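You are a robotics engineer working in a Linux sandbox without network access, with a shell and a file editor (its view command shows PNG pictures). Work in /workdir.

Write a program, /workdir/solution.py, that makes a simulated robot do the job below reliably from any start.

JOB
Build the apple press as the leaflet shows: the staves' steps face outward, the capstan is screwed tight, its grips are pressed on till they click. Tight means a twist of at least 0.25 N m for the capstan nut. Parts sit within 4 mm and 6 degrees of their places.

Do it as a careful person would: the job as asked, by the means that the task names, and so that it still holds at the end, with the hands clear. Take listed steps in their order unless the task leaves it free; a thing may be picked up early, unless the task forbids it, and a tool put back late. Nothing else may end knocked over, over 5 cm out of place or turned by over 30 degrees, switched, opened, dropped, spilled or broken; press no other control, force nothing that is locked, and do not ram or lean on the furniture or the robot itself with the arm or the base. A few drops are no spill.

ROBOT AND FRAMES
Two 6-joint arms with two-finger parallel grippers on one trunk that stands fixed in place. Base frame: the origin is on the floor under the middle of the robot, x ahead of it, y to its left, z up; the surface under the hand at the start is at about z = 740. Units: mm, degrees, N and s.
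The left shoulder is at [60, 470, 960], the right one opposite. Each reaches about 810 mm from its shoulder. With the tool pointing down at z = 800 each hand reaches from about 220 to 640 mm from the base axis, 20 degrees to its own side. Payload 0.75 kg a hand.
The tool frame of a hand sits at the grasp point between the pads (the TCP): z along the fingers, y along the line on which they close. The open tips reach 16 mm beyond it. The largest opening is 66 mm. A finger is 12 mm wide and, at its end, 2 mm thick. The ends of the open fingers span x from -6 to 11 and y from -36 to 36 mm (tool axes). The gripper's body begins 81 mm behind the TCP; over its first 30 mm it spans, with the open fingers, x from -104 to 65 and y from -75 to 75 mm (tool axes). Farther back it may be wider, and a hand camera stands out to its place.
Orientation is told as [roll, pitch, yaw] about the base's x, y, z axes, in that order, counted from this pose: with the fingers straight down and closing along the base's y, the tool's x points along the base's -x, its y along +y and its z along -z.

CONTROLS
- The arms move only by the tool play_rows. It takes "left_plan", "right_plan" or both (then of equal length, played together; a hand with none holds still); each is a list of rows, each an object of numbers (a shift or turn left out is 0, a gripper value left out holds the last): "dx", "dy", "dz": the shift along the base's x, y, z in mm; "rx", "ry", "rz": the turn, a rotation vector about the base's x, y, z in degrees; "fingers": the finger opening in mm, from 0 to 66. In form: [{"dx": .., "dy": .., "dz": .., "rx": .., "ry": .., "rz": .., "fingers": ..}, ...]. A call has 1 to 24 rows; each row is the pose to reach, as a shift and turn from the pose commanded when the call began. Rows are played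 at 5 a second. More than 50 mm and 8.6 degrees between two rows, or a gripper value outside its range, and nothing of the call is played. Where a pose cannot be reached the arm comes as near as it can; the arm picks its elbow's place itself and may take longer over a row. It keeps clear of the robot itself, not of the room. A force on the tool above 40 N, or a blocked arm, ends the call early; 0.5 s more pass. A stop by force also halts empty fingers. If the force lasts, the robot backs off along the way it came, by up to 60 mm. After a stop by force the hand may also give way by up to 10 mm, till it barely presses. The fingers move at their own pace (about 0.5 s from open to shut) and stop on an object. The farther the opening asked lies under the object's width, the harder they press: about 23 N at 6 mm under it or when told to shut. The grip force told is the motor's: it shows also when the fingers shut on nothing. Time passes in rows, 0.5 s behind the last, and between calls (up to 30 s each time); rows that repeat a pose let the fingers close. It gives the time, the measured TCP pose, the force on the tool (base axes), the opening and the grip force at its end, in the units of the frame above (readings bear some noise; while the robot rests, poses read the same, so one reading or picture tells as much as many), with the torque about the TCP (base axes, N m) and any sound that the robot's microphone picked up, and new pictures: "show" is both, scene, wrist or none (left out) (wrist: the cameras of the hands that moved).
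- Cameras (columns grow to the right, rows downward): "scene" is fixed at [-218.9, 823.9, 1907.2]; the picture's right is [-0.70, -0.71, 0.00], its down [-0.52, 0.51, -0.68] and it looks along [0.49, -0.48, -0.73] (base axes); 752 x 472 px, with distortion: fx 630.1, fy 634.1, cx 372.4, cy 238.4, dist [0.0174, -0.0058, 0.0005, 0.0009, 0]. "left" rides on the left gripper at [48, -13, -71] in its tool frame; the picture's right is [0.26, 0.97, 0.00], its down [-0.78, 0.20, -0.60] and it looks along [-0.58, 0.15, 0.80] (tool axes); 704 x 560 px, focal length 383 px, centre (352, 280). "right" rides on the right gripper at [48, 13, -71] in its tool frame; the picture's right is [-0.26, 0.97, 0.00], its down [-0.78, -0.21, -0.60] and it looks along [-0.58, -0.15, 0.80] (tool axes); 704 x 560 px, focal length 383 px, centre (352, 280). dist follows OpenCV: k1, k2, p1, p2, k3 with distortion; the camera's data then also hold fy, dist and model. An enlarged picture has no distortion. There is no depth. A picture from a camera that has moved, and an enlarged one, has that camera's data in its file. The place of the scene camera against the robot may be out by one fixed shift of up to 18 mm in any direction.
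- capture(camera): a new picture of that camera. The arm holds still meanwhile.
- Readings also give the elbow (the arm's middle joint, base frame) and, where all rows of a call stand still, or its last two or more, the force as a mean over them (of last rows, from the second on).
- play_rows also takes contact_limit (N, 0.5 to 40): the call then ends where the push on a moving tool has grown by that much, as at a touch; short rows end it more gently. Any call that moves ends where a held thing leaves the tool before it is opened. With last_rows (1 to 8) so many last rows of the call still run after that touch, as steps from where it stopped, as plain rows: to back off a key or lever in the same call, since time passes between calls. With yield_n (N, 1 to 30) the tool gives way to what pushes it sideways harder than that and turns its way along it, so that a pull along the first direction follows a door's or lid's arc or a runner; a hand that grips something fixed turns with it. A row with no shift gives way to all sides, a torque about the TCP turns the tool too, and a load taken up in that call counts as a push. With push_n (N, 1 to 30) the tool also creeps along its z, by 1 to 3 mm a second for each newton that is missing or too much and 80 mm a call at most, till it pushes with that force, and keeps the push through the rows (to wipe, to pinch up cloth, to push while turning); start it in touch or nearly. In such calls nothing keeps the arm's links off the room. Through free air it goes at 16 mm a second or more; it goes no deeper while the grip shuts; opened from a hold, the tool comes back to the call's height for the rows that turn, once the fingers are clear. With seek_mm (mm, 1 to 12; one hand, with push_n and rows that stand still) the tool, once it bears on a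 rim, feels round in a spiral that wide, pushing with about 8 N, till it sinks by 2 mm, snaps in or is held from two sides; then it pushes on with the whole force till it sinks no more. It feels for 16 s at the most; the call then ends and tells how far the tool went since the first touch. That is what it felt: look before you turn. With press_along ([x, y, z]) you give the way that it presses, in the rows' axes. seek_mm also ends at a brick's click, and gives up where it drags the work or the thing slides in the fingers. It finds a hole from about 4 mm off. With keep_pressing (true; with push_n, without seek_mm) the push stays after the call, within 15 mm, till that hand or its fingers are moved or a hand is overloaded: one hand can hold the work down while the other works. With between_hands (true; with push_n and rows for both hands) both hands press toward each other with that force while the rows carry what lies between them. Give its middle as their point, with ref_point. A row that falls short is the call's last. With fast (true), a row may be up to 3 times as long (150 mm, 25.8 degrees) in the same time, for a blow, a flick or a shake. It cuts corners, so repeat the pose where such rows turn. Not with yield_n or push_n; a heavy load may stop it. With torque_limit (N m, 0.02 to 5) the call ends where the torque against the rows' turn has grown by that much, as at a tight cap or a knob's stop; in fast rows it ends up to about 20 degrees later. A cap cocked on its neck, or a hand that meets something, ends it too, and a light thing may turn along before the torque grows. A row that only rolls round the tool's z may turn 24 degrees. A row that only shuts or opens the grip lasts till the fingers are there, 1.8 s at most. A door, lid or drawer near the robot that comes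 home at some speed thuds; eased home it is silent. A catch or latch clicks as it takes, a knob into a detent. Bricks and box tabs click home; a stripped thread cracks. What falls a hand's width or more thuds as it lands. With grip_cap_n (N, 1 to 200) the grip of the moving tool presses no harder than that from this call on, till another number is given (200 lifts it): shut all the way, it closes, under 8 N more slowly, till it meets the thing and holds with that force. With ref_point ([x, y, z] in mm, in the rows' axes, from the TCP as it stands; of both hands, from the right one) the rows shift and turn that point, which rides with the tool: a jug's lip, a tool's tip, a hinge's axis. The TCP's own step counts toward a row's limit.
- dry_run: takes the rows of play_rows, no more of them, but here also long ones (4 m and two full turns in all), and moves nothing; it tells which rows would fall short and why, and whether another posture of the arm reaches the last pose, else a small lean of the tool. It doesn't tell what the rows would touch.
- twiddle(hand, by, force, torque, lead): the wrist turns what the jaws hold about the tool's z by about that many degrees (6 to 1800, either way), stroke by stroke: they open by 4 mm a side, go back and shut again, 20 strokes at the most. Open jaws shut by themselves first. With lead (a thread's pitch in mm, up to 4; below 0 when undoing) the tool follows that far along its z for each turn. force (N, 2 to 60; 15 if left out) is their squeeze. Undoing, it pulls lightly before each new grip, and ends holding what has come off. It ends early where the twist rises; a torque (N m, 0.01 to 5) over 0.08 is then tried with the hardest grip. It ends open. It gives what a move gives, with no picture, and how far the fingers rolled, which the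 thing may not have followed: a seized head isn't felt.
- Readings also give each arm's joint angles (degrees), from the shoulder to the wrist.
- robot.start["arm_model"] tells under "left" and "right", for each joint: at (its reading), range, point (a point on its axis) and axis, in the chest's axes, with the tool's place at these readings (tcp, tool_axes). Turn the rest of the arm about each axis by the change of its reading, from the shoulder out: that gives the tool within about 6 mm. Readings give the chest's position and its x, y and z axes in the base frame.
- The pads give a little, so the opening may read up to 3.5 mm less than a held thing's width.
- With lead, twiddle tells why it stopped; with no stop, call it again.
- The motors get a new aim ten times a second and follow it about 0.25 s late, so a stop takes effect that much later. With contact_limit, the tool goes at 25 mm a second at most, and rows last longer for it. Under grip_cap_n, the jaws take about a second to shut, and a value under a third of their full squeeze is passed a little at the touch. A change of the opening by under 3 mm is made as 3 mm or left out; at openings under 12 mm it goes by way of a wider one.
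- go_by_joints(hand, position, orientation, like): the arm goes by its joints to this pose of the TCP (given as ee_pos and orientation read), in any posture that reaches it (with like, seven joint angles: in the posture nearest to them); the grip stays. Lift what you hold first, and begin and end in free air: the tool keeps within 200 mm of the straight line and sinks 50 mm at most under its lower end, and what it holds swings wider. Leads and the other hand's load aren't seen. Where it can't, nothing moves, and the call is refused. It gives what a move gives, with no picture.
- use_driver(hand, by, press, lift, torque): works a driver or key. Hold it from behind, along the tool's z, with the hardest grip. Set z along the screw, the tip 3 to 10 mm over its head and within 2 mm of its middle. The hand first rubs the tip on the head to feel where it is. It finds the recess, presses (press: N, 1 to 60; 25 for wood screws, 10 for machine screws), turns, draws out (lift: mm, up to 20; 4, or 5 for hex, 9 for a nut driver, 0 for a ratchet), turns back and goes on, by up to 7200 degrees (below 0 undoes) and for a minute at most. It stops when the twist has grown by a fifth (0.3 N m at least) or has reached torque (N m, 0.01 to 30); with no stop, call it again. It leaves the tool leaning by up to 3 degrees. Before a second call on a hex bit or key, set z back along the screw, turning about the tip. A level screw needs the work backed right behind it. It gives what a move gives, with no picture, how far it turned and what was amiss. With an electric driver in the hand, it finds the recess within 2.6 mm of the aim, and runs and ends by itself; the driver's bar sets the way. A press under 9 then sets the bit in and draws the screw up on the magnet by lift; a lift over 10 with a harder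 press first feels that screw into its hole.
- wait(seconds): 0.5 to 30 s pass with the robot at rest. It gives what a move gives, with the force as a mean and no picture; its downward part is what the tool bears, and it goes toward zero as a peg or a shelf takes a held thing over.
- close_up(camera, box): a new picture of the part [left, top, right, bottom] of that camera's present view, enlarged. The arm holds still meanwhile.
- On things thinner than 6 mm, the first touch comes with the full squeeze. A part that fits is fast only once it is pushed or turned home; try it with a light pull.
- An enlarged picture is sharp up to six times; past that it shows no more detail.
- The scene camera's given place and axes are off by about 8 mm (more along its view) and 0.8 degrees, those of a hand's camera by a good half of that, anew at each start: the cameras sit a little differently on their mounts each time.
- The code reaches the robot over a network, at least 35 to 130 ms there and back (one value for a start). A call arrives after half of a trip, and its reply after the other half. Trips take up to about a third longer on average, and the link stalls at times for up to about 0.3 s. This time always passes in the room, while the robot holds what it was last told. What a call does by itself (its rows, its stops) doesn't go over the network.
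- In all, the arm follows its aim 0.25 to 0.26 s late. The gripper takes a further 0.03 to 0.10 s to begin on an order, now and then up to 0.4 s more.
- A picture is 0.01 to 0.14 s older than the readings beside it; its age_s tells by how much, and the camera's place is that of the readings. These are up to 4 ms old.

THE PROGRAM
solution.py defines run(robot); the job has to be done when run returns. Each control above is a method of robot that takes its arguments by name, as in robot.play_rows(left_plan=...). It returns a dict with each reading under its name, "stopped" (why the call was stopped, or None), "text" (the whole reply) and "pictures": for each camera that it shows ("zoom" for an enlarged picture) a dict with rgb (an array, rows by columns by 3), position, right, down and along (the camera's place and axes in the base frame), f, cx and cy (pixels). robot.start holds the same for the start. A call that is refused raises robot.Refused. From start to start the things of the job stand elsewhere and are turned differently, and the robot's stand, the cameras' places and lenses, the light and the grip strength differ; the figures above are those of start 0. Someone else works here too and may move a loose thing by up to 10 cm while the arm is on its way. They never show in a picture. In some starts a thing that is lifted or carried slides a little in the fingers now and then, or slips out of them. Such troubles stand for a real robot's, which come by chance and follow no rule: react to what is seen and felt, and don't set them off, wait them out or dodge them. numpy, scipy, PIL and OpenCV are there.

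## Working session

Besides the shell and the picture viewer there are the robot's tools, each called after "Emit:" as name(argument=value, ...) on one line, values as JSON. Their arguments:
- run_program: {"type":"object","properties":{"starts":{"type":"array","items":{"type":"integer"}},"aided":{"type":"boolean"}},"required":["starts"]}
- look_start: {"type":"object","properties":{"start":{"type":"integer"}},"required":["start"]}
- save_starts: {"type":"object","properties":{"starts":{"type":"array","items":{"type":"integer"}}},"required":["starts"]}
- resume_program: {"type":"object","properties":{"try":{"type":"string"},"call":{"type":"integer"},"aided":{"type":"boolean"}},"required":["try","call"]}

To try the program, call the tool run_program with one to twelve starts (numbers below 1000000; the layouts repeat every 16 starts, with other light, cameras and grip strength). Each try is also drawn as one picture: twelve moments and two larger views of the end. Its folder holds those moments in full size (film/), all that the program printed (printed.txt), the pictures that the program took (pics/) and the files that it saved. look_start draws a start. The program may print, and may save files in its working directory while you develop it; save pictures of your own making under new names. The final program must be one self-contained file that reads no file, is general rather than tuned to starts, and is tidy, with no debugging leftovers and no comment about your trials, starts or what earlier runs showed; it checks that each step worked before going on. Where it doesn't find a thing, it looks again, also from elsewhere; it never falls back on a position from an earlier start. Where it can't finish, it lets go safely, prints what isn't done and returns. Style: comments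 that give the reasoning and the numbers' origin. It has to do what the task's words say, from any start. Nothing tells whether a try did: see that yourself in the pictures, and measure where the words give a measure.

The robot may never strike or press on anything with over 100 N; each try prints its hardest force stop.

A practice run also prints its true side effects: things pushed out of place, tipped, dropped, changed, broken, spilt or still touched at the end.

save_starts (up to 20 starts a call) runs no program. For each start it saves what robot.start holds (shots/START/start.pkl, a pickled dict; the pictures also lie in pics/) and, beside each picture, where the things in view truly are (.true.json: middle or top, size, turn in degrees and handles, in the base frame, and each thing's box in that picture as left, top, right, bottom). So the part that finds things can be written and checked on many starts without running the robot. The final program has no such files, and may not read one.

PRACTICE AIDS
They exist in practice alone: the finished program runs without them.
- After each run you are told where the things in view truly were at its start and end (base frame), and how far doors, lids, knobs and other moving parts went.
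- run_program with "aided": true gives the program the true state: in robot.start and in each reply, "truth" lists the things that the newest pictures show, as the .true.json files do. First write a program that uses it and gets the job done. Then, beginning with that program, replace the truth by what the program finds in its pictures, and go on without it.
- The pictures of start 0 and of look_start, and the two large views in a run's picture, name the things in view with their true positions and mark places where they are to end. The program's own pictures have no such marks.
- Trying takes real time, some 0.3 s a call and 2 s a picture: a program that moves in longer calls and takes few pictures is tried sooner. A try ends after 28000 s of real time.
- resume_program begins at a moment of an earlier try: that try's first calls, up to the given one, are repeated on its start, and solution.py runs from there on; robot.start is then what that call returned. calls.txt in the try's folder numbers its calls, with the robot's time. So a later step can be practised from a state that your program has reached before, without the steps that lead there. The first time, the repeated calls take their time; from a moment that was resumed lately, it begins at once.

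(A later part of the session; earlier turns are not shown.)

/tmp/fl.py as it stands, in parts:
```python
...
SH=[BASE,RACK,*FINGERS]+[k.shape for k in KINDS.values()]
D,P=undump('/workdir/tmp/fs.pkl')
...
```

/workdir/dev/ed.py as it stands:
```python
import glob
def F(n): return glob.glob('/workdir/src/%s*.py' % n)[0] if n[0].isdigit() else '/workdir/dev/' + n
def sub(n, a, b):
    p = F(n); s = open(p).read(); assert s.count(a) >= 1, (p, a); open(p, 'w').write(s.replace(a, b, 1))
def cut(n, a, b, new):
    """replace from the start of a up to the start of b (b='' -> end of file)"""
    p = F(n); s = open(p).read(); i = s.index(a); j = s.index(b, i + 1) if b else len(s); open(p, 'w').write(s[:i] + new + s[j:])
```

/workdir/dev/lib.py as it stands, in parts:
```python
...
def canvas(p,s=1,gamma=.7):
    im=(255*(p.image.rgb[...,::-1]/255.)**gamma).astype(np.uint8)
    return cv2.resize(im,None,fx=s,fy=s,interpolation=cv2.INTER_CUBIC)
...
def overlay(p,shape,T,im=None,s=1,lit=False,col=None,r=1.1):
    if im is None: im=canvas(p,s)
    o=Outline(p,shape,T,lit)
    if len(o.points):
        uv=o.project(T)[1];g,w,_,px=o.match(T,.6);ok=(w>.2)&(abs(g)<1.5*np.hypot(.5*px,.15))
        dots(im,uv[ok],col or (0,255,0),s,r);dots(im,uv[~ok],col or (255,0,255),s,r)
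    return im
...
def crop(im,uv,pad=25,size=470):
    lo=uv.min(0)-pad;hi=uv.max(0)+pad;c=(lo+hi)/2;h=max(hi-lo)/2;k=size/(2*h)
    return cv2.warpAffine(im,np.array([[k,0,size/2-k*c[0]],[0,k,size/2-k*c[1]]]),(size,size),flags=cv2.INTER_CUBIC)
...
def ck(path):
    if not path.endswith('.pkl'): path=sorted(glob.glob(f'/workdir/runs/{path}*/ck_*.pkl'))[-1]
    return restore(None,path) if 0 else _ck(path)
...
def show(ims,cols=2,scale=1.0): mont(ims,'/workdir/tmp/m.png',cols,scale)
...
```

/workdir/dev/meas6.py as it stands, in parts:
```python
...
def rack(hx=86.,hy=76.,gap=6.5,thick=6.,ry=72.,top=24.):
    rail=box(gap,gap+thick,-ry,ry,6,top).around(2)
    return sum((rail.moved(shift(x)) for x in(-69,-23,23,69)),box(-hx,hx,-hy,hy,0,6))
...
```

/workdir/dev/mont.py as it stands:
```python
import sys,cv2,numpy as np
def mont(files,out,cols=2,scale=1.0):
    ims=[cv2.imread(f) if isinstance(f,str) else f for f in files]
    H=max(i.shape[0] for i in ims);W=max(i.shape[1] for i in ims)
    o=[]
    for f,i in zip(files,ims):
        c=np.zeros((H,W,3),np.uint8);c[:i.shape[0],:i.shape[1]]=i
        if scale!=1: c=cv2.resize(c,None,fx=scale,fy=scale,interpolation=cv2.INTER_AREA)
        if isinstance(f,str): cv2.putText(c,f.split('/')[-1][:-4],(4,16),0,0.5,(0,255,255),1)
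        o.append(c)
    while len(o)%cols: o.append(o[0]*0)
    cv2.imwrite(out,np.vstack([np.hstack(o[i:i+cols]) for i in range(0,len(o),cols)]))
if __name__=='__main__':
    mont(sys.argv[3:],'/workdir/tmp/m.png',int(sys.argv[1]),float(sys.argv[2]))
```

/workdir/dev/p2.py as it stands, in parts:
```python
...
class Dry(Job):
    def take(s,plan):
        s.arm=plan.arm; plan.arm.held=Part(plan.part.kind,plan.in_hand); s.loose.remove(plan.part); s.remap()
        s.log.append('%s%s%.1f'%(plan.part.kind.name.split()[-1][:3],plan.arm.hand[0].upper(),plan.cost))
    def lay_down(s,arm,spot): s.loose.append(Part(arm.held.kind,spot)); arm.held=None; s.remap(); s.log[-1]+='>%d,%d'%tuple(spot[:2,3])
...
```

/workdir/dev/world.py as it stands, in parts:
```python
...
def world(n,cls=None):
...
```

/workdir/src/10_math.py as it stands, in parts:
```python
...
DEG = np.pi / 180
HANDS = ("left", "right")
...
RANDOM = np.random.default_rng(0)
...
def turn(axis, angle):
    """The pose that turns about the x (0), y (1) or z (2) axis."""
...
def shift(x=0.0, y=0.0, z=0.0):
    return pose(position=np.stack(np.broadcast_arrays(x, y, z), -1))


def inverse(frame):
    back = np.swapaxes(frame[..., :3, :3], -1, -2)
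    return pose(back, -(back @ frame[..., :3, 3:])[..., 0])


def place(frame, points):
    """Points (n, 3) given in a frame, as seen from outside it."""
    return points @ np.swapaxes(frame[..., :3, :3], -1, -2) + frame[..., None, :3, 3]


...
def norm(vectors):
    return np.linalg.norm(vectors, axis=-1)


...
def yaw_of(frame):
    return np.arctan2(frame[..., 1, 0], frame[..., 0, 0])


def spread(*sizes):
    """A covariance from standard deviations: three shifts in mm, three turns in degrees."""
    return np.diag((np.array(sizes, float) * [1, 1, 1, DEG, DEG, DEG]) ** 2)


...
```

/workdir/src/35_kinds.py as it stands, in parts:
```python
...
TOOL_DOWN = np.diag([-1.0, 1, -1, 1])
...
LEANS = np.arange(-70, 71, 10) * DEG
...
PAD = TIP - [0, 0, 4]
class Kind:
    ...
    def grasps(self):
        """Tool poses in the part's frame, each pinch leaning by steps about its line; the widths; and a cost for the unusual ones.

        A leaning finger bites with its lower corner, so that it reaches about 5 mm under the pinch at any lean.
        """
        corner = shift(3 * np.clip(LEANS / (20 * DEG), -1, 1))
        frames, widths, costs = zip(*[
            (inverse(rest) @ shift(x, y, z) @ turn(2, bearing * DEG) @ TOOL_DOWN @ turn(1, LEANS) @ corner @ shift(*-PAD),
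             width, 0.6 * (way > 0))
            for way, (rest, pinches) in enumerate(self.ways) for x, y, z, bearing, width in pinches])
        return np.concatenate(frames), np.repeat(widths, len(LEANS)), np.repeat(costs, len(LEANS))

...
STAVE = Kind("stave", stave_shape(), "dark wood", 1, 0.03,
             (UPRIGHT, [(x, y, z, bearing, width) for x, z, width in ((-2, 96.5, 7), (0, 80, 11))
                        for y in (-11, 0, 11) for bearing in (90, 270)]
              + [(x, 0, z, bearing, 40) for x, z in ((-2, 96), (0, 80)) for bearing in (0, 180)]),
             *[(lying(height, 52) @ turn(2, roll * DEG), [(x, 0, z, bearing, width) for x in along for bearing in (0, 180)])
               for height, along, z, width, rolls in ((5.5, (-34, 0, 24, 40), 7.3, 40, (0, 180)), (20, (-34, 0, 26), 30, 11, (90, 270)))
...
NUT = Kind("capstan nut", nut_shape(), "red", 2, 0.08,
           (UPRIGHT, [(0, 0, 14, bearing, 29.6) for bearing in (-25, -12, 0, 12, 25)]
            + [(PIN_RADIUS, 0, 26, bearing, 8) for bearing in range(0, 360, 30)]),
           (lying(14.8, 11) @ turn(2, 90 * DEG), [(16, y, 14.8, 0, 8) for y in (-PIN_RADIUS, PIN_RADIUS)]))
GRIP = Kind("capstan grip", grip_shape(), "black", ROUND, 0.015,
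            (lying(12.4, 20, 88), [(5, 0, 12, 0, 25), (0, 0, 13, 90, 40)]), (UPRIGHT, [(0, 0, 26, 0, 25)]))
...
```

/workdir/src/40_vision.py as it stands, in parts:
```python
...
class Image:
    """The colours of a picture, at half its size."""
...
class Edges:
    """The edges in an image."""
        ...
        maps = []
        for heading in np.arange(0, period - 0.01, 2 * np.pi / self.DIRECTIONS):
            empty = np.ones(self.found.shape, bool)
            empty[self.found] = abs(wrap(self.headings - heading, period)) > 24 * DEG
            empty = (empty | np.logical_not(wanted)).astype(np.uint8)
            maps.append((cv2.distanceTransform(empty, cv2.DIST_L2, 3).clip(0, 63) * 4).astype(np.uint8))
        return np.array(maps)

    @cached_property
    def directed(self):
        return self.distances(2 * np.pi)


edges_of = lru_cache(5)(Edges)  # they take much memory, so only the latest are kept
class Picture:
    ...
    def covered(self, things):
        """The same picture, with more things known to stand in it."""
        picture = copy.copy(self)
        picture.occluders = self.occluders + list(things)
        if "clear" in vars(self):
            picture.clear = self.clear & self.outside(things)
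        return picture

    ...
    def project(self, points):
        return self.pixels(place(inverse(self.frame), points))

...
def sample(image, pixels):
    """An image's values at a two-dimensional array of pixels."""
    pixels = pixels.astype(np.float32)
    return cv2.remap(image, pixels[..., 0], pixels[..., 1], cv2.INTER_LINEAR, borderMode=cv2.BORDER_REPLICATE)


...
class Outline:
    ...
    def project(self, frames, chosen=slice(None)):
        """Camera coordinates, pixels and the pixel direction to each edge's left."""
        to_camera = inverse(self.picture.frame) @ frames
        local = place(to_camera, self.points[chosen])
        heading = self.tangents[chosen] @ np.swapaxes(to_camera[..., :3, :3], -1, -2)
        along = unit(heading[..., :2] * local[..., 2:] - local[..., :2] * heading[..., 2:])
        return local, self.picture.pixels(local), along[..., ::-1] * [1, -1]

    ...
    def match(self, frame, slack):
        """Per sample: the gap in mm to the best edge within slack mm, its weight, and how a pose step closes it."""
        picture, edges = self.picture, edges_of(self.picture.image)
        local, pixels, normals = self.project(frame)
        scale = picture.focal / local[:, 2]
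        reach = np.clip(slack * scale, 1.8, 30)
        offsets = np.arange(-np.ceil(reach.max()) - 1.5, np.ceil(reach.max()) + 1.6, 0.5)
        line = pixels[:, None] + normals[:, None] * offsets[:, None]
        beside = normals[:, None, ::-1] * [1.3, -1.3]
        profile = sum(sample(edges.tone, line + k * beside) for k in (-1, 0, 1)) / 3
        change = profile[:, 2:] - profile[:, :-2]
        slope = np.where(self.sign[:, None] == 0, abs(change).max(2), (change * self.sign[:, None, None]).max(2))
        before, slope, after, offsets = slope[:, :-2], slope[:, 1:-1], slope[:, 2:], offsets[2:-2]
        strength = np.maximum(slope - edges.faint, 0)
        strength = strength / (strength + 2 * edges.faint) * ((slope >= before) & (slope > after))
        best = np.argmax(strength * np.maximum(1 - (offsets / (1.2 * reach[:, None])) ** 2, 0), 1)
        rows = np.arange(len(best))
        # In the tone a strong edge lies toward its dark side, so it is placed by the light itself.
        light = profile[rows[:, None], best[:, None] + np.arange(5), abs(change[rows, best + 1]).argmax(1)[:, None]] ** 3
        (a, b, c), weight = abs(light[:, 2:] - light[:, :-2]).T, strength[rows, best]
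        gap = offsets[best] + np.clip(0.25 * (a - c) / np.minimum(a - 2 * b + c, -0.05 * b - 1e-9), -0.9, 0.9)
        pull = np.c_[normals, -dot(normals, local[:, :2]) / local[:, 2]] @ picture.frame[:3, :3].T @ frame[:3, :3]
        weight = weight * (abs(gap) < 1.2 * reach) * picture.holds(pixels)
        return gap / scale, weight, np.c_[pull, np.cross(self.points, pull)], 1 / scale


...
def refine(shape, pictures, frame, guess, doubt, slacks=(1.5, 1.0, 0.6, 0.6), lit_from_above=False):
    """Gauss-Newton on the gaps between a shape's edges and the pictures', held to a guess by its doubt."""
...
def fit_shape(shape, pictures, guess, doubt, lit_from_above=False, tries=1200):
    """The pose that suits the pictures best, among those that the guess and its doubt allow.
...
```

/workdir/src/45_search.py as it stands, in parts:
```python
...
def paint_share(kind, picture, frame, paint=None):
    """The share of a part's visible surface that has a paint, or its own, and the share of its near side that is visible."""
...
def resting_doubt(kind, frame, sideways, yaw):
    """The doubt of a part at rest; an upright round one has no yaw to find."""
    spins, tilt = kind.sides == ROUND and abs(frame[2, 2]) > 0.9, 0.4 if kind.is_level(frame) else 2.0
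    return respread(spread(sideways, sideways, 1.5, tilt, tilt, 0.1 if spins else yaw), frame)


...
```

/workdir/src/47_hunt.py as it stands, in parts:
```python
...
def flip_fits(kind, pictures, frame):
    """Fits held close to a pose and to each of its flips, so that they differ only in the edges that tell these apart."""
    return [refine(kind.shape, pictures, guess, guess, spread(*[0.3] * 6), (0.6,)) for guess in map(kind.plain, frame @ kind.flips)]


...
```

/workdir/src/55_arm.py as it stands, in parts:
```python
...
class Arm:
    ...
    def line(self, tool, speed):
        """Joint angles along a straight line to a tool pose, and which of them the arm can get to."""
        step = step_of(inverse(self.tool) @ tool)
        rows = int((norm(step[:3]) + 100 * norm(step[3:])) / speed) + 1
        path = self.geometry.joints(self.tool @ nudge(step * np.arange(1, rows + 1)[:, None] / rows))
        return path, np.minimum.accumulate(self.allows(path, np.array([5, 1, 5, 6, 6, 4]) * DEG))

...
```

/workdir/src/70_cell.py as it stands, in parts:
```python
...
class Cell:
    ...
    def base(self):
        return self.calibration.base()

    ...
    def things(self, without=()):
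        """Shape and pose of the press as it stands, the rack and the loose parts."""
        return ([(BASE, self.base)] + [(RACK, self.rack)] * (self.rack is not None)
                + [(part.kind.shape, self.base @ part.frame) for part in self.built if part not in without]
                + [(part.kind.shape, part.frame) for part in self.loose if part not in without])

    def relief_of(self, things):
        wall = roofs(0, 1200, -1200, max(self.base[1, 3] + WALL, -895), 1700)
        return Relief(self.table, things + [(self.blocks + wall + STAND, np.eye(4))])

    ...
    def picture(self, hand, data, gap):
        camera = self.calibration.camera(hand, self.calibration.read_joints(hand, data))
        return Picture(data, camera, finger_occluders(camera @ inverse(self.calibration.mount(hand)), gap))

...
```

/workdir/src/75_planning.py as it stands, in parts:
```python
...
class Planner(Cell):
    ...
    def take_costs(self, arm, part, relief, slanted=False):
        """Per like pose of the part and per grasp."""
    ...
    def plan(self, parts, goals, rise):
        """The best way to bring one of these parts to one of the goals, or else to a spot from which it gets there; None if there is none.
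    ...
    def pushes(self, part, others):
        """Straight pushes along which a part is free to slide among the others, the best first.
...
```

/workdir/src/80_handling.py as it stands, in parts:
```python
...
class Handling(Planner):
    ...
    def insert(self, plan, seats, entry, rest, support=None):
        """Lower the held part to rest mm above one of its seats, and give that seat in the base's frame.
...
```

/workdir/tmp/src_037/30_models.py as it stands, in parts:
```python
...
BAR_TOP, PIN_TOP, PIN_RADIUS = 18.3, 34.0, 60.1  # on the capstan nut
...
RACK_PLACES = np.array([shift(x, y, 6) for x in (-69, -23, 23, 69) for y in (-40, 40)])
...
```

```bash
cd /workdir; cat > /tmp/e.py <<'E'
from ed import *
cut('35','        """Tool poses in the part','    @cached_property\n    def footprints','''        """Tool poses in the part's frame, each pinch leaning by steps about its line; the widths; and a cost for the risky ones.

        A leaning finger bites with its lower corner, so that it reaches about 5 mm under the pinch at any lean.
        A heavy part that is held far from its middle may swing in the fingers.
        """
        corner = shift(3 * np.clip(LEANS / (20 * DEG), -1, 1))
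        frames, widths, costs = zip(*[
            (inverse(rest) @ shift(x, y, z) @ turn(2, bearing * DEG) @ TOOL_DOWN @ turn(1, LEANS) @ corner @ shift(*-PAD),
             width, 0.6 * (way > 0) + 0.12 * (self.mass * (x * np.cos(bearing * DEG) + y * np.sin(bearing * DEG))) ** 2
             + 1.5 * (self is NUT and width == 8))
            for way, (rest, pinches) in enumerate(self.ways) for x, y, z, bearing, width in pinches])
        return np.concatenate(frames), np.repeat(widths, len(LEANS)), np.repeat(costs, len(LEANS))

''')
sub('35','''            + [(PIN_RADIUS, 0, 26, bearing, 8) for bearing in range(0, 360, 30)]),''','''            + [(x, 0, 12, 0, 16.2) for x in (26, 40)] + [(PIN_RADIUS, 0, 27.5, bearing, 8) for bearing in range(0, 360, 30)]),''')
sub('p2.py',"s.log.append('%s%s%.1f'%(plan.part.kind.name.split()[-1][:3],plan.arm.hand[0].upper(),plan.cost))","s.log.append('%s%s%.1f'%(plan.part.kind.name.split()[-1][:3],plan.arm.hand[0].upper(),plan.cost)+('w%d'%plan.width if plan.part.kind is NUT else ''))")
E
dev/x /tmp/e.py; (dev/x p2.py 0 1 2 3 4 5 6 7 > /tmp/a.txt &  dev/x p2.py 8 9 10 11 12 13 14 15 > /tmp/b.txt; wait); cat /tmp/a.txt /tmp/b.txt | sed -E 's/ sta[LR][0-2]\.[0-9]( |$)/ /g; s/ sta[LR][0-2]\.[0-9]( |$)/ /g;s/ sta[LR][0-2]\.[0-9]( |$)/ /g'
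```

```text
0 16s plaL2.3 boaL3.0 bloL0.7 bloR3.2>288,3 bloL0.8 colL6.4 staL1.9 hooL1.5 nutR5.5w8 griL1.3 griR1.6 
1 17s plaR2.5 boaR2.3 bloL1.1 bloR1.4 colR3.7 staL3.5>316,-38 hooL1.7 nutR1.3w29 griR1.2 griR4.4>264,54 griL1.3 
2 13s plaL2.1 boaR2.2 bloL1.0 bloR1.2 colR2.5 staL3.5>316,-38 hooL1.7 nutR1.4w29 griR1.3 griR2.0 
3 15s plaL2.1 boaL2.6 bloL0.8 bloR3.3>288,-56 bloL0.8 colL1.8 staL1.9 hooL1.5 nutR3.7w16 griR1.3 griR3.9>336,-20 griL1.4 
4 14s plaL2.3 boaR2.2 bloR1.1 bloR1.6 colR2.5 staL3.8>316,-38 hooL1.7 nutR3.0w8 griR1.1 griR2.0 
5 18s plaR2.4 boaR2.1 bloR1.6 bloR1.8 colR2.5 staL7.3>366,-88 staR4.4 staL4.0>366,-88 staL3.9>366,-88 hooL2.5 nutR1.8w29 griR1.1 griR1.4 
6 27s SHOVE>666,-197 plaR2.1 boaR1.8 bloR0.8 bloR1.3 colR2.3 staL4.3 staL3.8>316,-138 staL3.8>316,-138 hooL2.4 nutR1.1w29 griR1.2 griR4.3>416,-265 griR1.1 
7 21s plaL2.0 boaR4.2 bloL0.9 bloR3.5>288,3 bloL0.8 colR7.3>309,39 colL1.8 staL1.9 hooL1.5 nutR5.3w8 griR1.3 griR5.2>355,-122 griL1.6 
8 19s SHOVE>641,-211>531,-383 plaR2.1 boaR1.9 bloR1.0 bloR1.0 colR2.2 staL5.6>366,-188 staL4.5>366,-188 staL4.7>392,-233 hooL3.4 nutR1.1w29 griR1.2 griR4.2>486,-607 griR1.2 
9 20s staL3.3 SHOVE>586,0>486,621 plaL2.1 boaL3.1 bloL0.9 bloR3.4>338,-6 bloL0.7 colL3.2 staL1.3 hooL1.9 nutR4.9w29>383,-6 nutL0.9w29 griR1.8 griR4.3>330,-16 griL1.2 
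10 13s plaL2.0 boaR4.2 bloL1.6 bloR3.3>288,3 bloL0.9 colR8.2>309,39 colL1.8 staL1.9 hooL1.5 nutR3.5w8 griR1.5 griR2.1 
11 15s staL3.0 SHOVE>554,-35>466,581 plaR4.7 boaR3.0 bloL0.8 bloL1.1 colR7.4>279,4 colL2.0 staL2.3 hooL2.1 nutR2.3w29 griR1.2 griR2.4 
12 12s plaL2.3 boaR2.5 bloR1.5 bloL1.6 colR2.8 staL3.1 staL4.1>366,-98 hooL2.2 nutR2.2w29 griR1.3 griR1.4 
13 4s FAIL bring the parts within reachno hand can get at the capstan grip
14 18s plaL2.0 boaR4.3 bloR3.2>288,3 bloL0.8 bloR3.6>288,3 bloL0.8 colL4.9 staL1.9 hooL1.5 nutR4.0w8 griR1.7 griR6.6>282,-2 griL0.7 
15 13s plaL2.2 boaL2.3 bloR4.1 bloR4.3 colR6.0 staL1.6 hooL1.9 nutR3.5w16 griR1.2 griR3.6>332,-7 griL1.0 
```

```bash
cd /workdir; cat > /tmp/e.py <<'E'
from ed import *
cut('35','        A heavy part that','    @cached_property\n    def footprints','''        A heavy part that is held far from its middle may sag in the fingers, or more easily swing about their closing line.
        """
        corner, middle = shift(3 * np.clip(LEANS / (20 * DEG), -1, 1)), self.shape.middle[None]
        frames, widths, costs = [], [], []
        for rest, pinches in self.ways:
            for x, y, z, bearing, width in pinches:
                pinch = inverse(rest) @ shift(x, y, z) @ turn(2, bearing * DEG)
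                frames.append(pinch @ TOOL_DOWN @ turn(1, LEANS) @ corner @ shift(*-PAD))
                widths.append(width)
                costs.append(0.6 * (rest is not self.ways[0][0]) + (self.mass * place(inverse(pinch), middle)[0]) ** 2 @ [0.16, 0.04, 0])
        return np.concatenate(frames), np.repeat(widths, len(LEANS)), np.repeat(costs - min(costs), len(LEANS))

''')
sub('35','''[(x, 0, 12, 0, 16.2) for x in (26, 40)] + [(PIN_RADIUS, 0, 27.5, bearing, 8) for bearing in range(0, 360, 30)]),''','''[(x, 0, 12, 0, 16.2) for x in (26, 40)]
            + [(PIN_RADIUS, 0, 27.5, side * bearing, 8) for bearing in range(60, 121, 15) for side in (1, -1)]),''')
E
dev/x /tmp/e.py; cat > /tmp/e.py <<'E'
from world import *
c=world(13); print(c.base[:3,3])
for p in c.loose:
    if p.kind is not STAVE: print(p.kind.name,p.middle.round(),round(yaw_of(p.frame)/DEG),[c.take_costs(a,p,c.relief).min().round(1) for a in c.arms.values()])
def relim(c,x0=150,x1=1000,y0=-700,y1=750,s=.6):
    h=c.relief.layers[:,0].reshape(1750,850)/4
    im=cv2.applyColorMap(np.clip(h*1.6+25*(h>0),0,255).astype(np.uint8),cv2.COLORMAP_TURBO)[y0+900:y1+900,x0-150:x1-150]
    return cv2.resize(np.ascontiguousarray(np.rot90(np.flipud(im))),None,fx=s,fy=s,interpolation=cv2.INTER_AREA)
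cv2.imwrite('/workdir/tmp/m.png',np.vstack([relim(world(n),s=.55) for n in (13,9)]))
g=[p for p in c.loose if p.kind is GRIP]
for p in g:
    o=c.relief_of(c.things([p])); P=c.pushes(p,o); print([(round(x[0],1),round(yaw_of(x[1])/DEG),x[2]) for x in P[:12]],len(P))
E
sed -n '/^def relim/,/INTER_AREA/p' /tmp/e.py >> dev/lib.py; dev/x /tmp/e.py
```

```text
[485. -50. 792.]
strainer plate [ 452. -312.  747.] -14 [np.float64(inf), np.float64(1.0)]
pressing board [ 504. -508.  754.] 129 [np.float64(inf), np.float64(0.9)]
spacer block [ 361. -515.  753.] 84 [np.float64(inf), np.float64(0.6)]
spacer block [319.  13. 753.] -20 [np.float64(0.4), np.float64(0.5)]
thrust collar [ 601. -142.  744.] 111 [np.float64(inf), np.float64(1.8)]
basket hoop [622. 325. 748.] -53 [np.float64(0.4), np.float64(inf)]
capstan nut [ 599. -312.  757.] -122 [np.float64(inf), np.float64(0.5)]
capstan grip [ 734. -320.  752.] 65 [np.float64(inf), np.float64(inf)]
[(np.float64(2.3), -158, 110), (np.float64(2.7), -135, 110), (np.float64(2.7), 180, 110), (np.float64(2.7), -135, 70), (np.float64(3.9), -113, 110), (np.float64(20.1), 180, 70), (np.float64(20.4), -158, 70), (np.float64(20.5), 180, 35), (np.float64(20.5), 158, 110), (np.float64(20.6), -135, 35), (np.float64(20.6), 135, 35), (np.float64(20.6), -158, 35)] 40
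```

View /workdir/tmp/m.png

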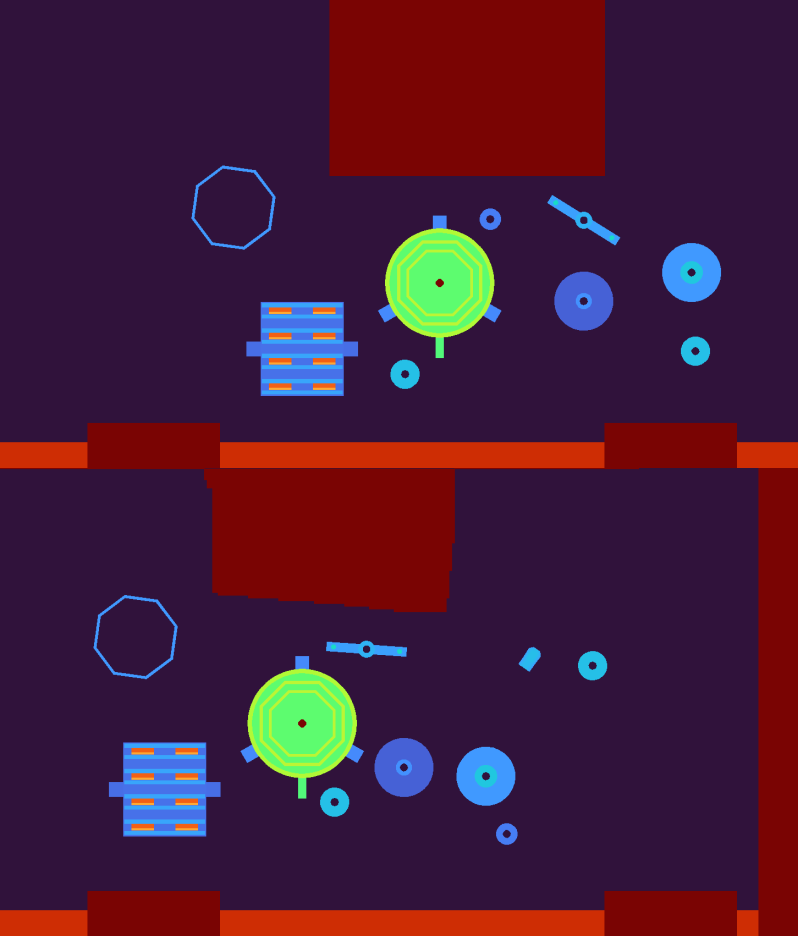

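```bash
cd /workdir; grep -v '^ *$' runs/038_start47/printed.txt | awk '/#378 plan/{f=1} f' | grep -vE '^ +(plaus|refit)' | cut -c1-150 | head -48; cat > /tmp/e.py <<'E'
from lib import *
f=sorted(glob.glob('/workdir/runs/038_start47/ck_*.pkl'))[-1]; c=ck(f); print(f)
for p in c.loose:
    if p.kind is STAVE: print(p.middle.round(),p.frame[2,:3].round(2),[c.take_costs(a,p,c.relief,s).min().round(1) for a in c.arms.values() for s in (0,1)])
cv2.imwrite('/workdir/tmp/m.png',relim(c,y1=850))
E
dev/x /tmp/e.py
```

```text
  #378 plan stave left RELAY>[473. 682.] [1. 0. 0.] 33.6 w 40 at [527. 172. 895.] lean 49/40
     fit <genexpr> stave 0.68/126 [-0.1  1.   1.5] [0.3 0.3 4.9]
     fit <genexpr> stave 0.68/122 [-0.1  1.6  1.4] [0.2 0.5 4.9]
     fit approach stave 0.76/72 [ 0.8 -0.4 -0.4] [-1.6 -0.2 -0.2]
    #387 taken gap 38.9
     fit check_hold stave 0.44/121 [ 0.4 -1.6 -2.2] [-1.1 -0.8 -0.5]
     fit check_hold stave 0.46/119 [ 1.8 -5.5 -1. ] [ 1.6  0.4 -0.3]
     fit check_hold stave 0.47/119 [ 1.9 -5.7 -1. ] [ 1.6  0.4 -0.3]
  #395 plan stave left final -0.6 w 11 at [429. 397. 747.] lean 10/10
Trying to stand a stave in a slot: things round the stave aren't where they were.
checkpoint 398 trouble
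== #398 t=1065 cpu=104 stand a stave in a slot (10)
  #398 SEARCH stave (110, 220) [429. 397. 799.]
  #418 SEARCHED False False False cpu 117
  #418 plan stave left final -0.7 w 11 at [383. 397. 747.] lean 20/20
Trying to stand a stave in a slot: things round the stave aren't where they were.
checkpoint 421 trouble
== #421 t=1138 cpu=118 stand a stave in a slot (10)
  #421 SEARCH stave (110, 220) [383. 397. 799.]
  #437 SEARCHED True [383.3 396.5 745.4] [-0.  0.  1.] cpu 130
  #437 SEARCH stave (110, 220) [383. 397. 799.]
  #455 SEARCHED False False False cpu 141
  #455 plan stave left final -1.3 w 11 at [383. 396. 745.] lean 10/10
     fit <genexpr> stave 0.47/100 [-0.6 -0.4  0.4] [-0.1  0.2 -0.7]
     fit approach stave 0.47/117 [ 0.1  0.1 -0.2] [-0.1  0.2  0.2]
    #463 taken gap 9.9
     fit check_hold stave 0.59/87 [-0.1  0.1 -0.9] [ 0.1  0.5 -0.2]
     fit sight_base base 0.36/125 [ 0.2 -0.1 -0. ] [ 0.  0. -0.]
    #473 down [ 1.4 -0.5  2.6] gap 9.9
     fit refit stave 0.50/107 [ 0.4  0.2 -0.6] [ 0.   1.  -0.7]
     fit fit_any_way stave 0.47/94 [-0.   0.   0.1] [ 0.   0.1 -0.2]
     fit fit_any_way stave 0.49/80 [ 0. -0. -0.] [ 0.3 -0.   0.2]
     fit fit_any_way stave 0.44/91 [ 0.1 -0.  -0.1] [-2.3  0.1  0. ]
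     fit fit_any_way stave 0.42/55 [ 0.3  0.8 -0.1] [-4.   2.4 -0.1]
checkpoint 476 
== #476 t=1299 cpu=143 stand a stave in a slot (9)
  #476 plan stave left final 1.6 w 11 at [337. 397. 747.] lean 10/10
Trying to stand a stave in a slot: things round the stave aren't where they were.
checkpoint 479 trouble
== #479 t=1309 cpu=144 stand a stave in a slot (9)
  #479 SEARCH stave (110, 220) [337. 397. 799.]
  #494 SEARCHED True [336.4 396.4 745.9] [0.01 0.   1.  ] cpu 159
  #494 SEARCH stave (110, 220) [337. 397. 799.]
  #514 SEARCHED True [427.1 396.2 745.8] [0.21 0.   0.98] cpu 171
  #514 plan stave left final 1.3 w 11 at [427. 396. 746.] lean 16/10
     fit <genexpr> stave 0.55/72 [ 0.3 -0.5  0.1] [-0.  -0.  -0.9]
     fit approach stave 0.60/110 [-0.3  0.1  0.1] [0.2 0.1 0.6]
    #523 taken gap 9.9
/workdir/runs/038_start47/ck_0564.pkl
[494. 634. 743.] [ 1.    0.   -0.01] [np.float64(inf), np.float64(inf), np.float64(inf), np.float64(inf)]
```

View /workdir/tmp/m.png

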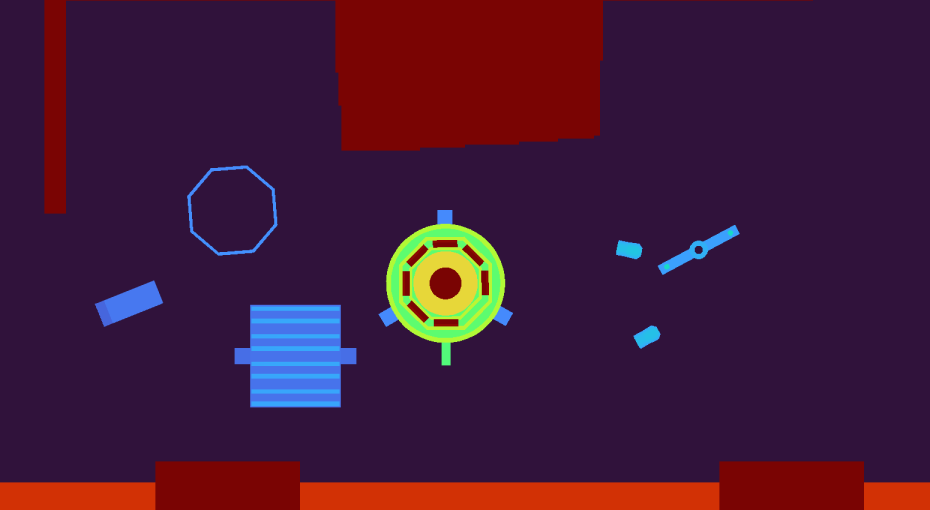

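```bash
cd /workdir; cat > /tmp/e.py <<'E'
from lib import *
ims=[]
for ckn,n,pos in ((398,398,(429,397)),(421,421,(383,397)),(479,479,(337,397))):
    c=ck('/workdir/runs/038_start47/ck_%04d.pkl'%ckn); p=c.picture(*c.shots[-1])
    f=min(c.rack@RACK_PLACES,key=lambda f:norm(f[:2,3]-pos)); q=p.covered(c.things())
    fit=fit_shape(STAVE.shape,[q],f,resting_doubt(STAVE,f,3,3)); print(fit.share,fit.count,paint_share(STAVE,q,f),edges_of(p.image).faint,(fit.frame-f)[:3,3])
    uv=p.project(place(f,STAVE.points))
    ims+=[crop(canvas(p),uv,40,450),crop(overlay(q,STAVE.shape,fit.frame),uv,40,450)]
show([ims[k] for k in (0,2,4,1,3,5)],3)
E
dev/x /tmp/e.py
```

```text
0.35381621912834815 116 (np.float64(1.0), np.float64(1.0)) 0.05763500556349754 [-0.62 -0.53  0.03]
0.3733526303662099 124 (np.float64(0.9883754823507386), np.float64(1.0)) 0.05174174904823303 [-0.49 -0.87  0.2 ]
0.3665485778761266 153 (np.float64(0.9912258016518708), np.float64(1.0)) 0.06480451673269272 [-0.54 -0.81  0.55]
```

View /workdir/tmp/m.png

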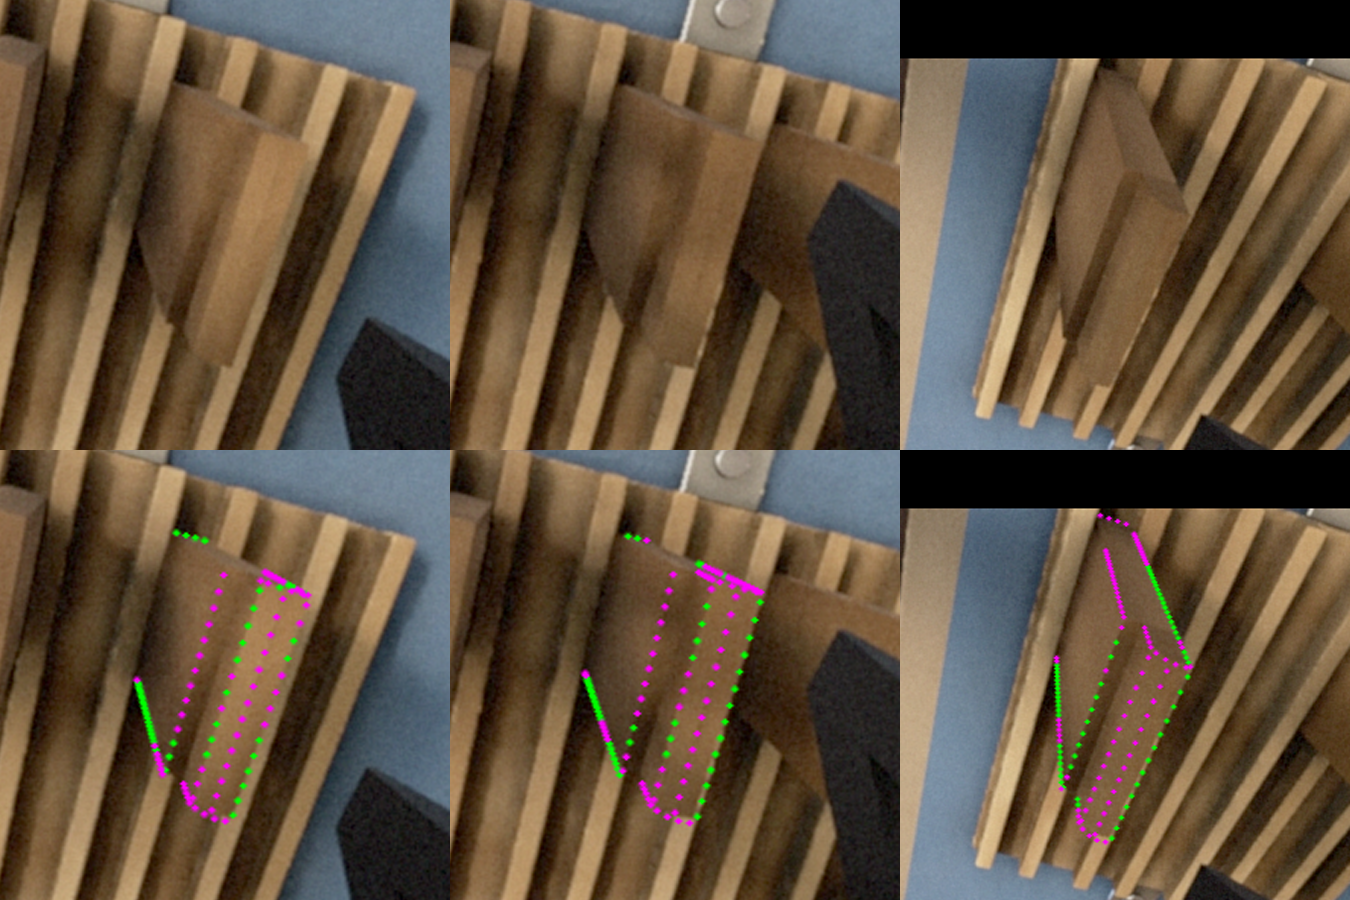

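```bash
cd /workdir; cat > /tmp/e.py <<'E'
from lib import *
for d in sorted(glob.glob('/workdir/runs/03[578]_start*')):
    out=[]
    for h in HANDS:
        fs=sorted(glob.glob(d+f'/pics/*_{h}.png'))[2:7:2]
        if not fs: continue
        F=[];C=[];S=[]
        for f in fs:
            rgb=cv2.imread(f)[...,::-1].copy(); im=Image(rgb); e=Edges(im); F.append(e.faint)
            x=rgb.astype(np.float32); r=x-cv2.GaussianBlur(x,(0,0),2.5); m=cv2.blur(abs(r).sum(2),(15,15)); flat=(m<np.quantile(m,.4))&(x.mean(2)>50)
            if flat.sum()<500: continue
            v=r[flat]; C.append(np.corrcoef(v.T)[0,1]); S.append([v.std(),np.corrcoef(r[:,1:,1][flat[:,1:]],r[:,:-1,1][flat[:,1:]])[0,1]])
        out.append('%s faint %.3f chancorr %.2f sd %.1f nbcorr %.2f'%(h[0],np.median(F),np.median(C),*np.median(S,0)))
    if out: print(d[-11:],' | '.join(out))
E
dev/x /tmp/e.py 2>/dev/null
```

```text
/035_start1 l faint 0.027 chancorr 0.76 sd 1.0 nbcorr 0.41 | r faint 0.032 chancorr 0.79 sd 1.3 nbcorr 0.42
/035_start5 l faint 0.057 chancorr 0.80 sd 2.3 nbcorr 0.38 | r faint 0.025 chancorr 0.78 sd 0.9 nbcorr 0.46
/035_start8 l faint 0.040 chancorr 0.80 sd 1.6 nbcorr 0.40 | r faint 0.047 chancorr 0.80 sd 2.3 nbcorr 0.38
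/035_start9 l faint 0.041 chancorr 0.79 sd 1.8 nbcorr 0.38 | r faint 0.027 chancorr 0.76 sd 1.1 nbcorr 0.41
037_start24 l faint 0.053 chancorr 0.79 sd 2.3 nbcorr 0.37 | r faint 0.036 chancorr 0.77 sd 1.3 nbcorr 0.38
037_start25 l faint 0.047 chancorr 0.79 sd 2.1 nbcorr 0.38 | r faint 0.038 chancorr 0.79 sd 1.6 nbcorr 0.39
037_start26 l faint 0.033 chancorr 0.76 sd 1.1 nbcorr 0.38 | r faint 0.024 chancorr 0.73 sd 0.8 nbcorr 0.46
037_start27 l faint 0.038 chancorr 0.78 sd 1.4 nbcorr 0.39 | r faint 0.039 chancorr 0.80 sd 1.8 nbcorr 0.41
037_start28 l faint 0.038 chancorr 0.78 sd 1.5 nbcorr 0.39 | r faint 0.037 chancorr 0.79 sd 1.5 nbcorr 0.40
037_start29 l faint 0.031 chancorr 0.76 sd 1.1 nbcorr 0.40 | r faint 0.023 chancorr 0.71 sd 0.8 nbcorr 0.42
037_start30 l faint 0.042 chancorr 0.79 sd 1.8 nbcorr 0.39 | r faint 0.031 chancorr 0.78 sd 1.2 nbcorr 0.42
037_start31 l faint 0.054 chancorr 0.80 sd 2.4 nbcorr 0.38 | r faint 0.028 chancorr 0.77 sd 1.0 nbcorr 0.39
037_start32 l faint 0.032 chancorr 0.79 sd 1.1 nbcorr 0.41 | r faint 0.029 chancorr 0.81 sd 1.2 nbcorr 0.45
037_start33 l faint 0.040 chancorr 0.79 sd 1.5 nbcorr 0.38 | r faint 0.025 chancorr 0.74 sd 0.9 nbcorr 0.44
037_start34 l faint 0.031 chancorr 0.77 sd 1.1 nbcorr 0.41 | r faint 0.042 chancorr 0.79 sd 1.7 nbcorr 0.38
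037_start35 l faint 0.059 chancorr 0.79 sd 2.3 nbcorr 0.37 | r faint 0.033 chancorr 0.78 sd 1.2 nbcorr 0.41
038_start38 l faint 0.046 chancorr 0.79 sd 1.8 nbcorr 0.38 | r faint 0.025 chancorr 0.71 sd 0.8 nbcorr 0.42
038_start40 l faint 0.048 chancorr 0.79 sd 2.1 nbcorr 0.38 | r faint 0.032 chancorr 0.78 sd 1.2 nbcorr 0.40
038_start41 l faint 0.035 chancorr 0.78 sd 1.5 nbcorr 0.40 | r faint 0.025 chancorr 0.73 sd 0.9 nbcorr 0.43
038_start42 l faint 0.028 chancorr 0.76 sd 1.0 nbcorr 0.40 | r faint 0.029 chancorr 0.77 sd 1.1 nbcorr 0.40
038_start43 l faint 0.025 chancorr 0.74 sd 0.8 nbcorr 0.44 | r faint 0.033 chancorr 0.80 sd 1.4 nbcorr 0.39
038_start44 l faint 0.030 chancorr 0.78 sd 1.2 nbcorr 0.40 | r faint 0.027 chancorr 0.77 sd 1.0 nbcorr 0.43
038_start45 l faint 0.031 chancorr 0.77 sd 1.2 nbcorr 0.39 | r faint 0.043 chancorr 0.79 sd 2.0 nbcorr 0.37
038_start47 l faint 0.059 chancorr 0.79 sd 2.4 nbcorr 0.37 | r faint 0.028 chancorr 0.79 sd 1.0 nbcorr 0.50
```

```bash
cd /workdir; cat > /tmp/q.py <<'E'
sys=__import__('sys'); sys.path.insert(0,'/tmp')
from fl import *
R=[]
for d in D:
    p=P[d['pic']].covered([(SH[i],g) for i,g in d['others']]); f=d['frame']
    fit=refine(STAVE.shape,[p],f,f,spread(1,1,1,.5,.5,1)); F=flip_fits(STAVE,[p],fit.frame)
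    g=f@shift(RANDOM.choice([-14,14]),RANDOM.choice([-18,18]),RANDOM.choice([0,12]))
    bad=fit_shape(STAVE.shape,[p],g,spread(1.5,1.5,1.5,1,1,3),tries=400)
    R.append((edges_of(p.image).faint,fit.share,F[0].surplus-max(x.surplus for x in F[1:]),bad.share if bad.count>40 else np.nan))
R=np.array(R)
for lo,hi in ((0,.032),(.032,.045),(.045,1)):
    r=R[(R[:,0]>=lo)&(R[:,0]<hi)]; print(len(r),'share q5/50',np.quantile(r[:,1],[.05,.5]),'lead min/q5/50',np.quantile(r[:,2],[0,.05,.5]),'false q50/95',np.nanquantile(r[:,3],[.5,.95]))
for ckn,n,pos in ((398,398,(429,397)),(421,421,(383,397)),(479,479,(337,397))):
    c=ck('/workdir/runs/038_start47/ck_%04d.pkl'%ckn); p=c.picture(*c.shots[-1])
    f=min(c.rack@RACK_PLACES,key=lambda f:norm(f[:2,3]-pos)); q=p.covered(c.things())
    print(round(fit_shape(STAVE.shape,[q],f,resting_doubt(STAVE,f,3,3)).share,2))
E
dev/x /tmp/q.py; cat > /tmp/e.py <<'E'
from ed import *
sub('40','''[1.3, -1.3]
        profile = sum(sample(edges.tone, line + k * beside) for k in (-1, 0, 1)) / 3
''','''[1.6, -1.6]
        profile = sum(sample(edges.tone, line + k * beside) for k in range(-2, 3)) / 5
''')
sub('40','''        strength = np.maximum(slope - edges.faint, 0)
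        strength = strength / (strength + 2 * edges.faint) *''','''        faint = 0.014 + 0.3 * edges.faint  # the wood's figure, and what the mean along the edge leaves of the grain
        strength = np.maximum(slope - faint, 0)
        strength = strength / (strength + 2 * faint) *''')
E
dev/x /tmp/e.py; dev/x /tmp/q.py
```

```text
71 share q5/50 [0.58 0.81] lead min/q5/50 [-3.03  1.   17.6 ] false q50/95 [0.3  0.52]
61 share q5/50 [0.62 0.8 ] lead min/q5/50 [ 2.48  6.01 16.68] false q50/95 [0.28 0.56]
65 share q5/50 [0.56 0.76] lead min/q5/50 [ 1.47  5.05 16.89] false q50/95 [0.22 0.51]
0.35
0.38
0.37
71 share q5/50 [0.59 0.82] lead min/q5/50 [-5.07  0.84 17.95] false q50/95 [0.31 0.54]
61 share q5/50 [0.63 0.85] lead min/q5/50 [ 2.15  5.52 18.05] false q50/95 [0.33 0.59]
65 share q5/50 [0.66 0.83] lead min/q5/50 [ 2.48  6.96 17.65] false q50/95 [0.27 0.61]
0.62
0.58
0.57
```

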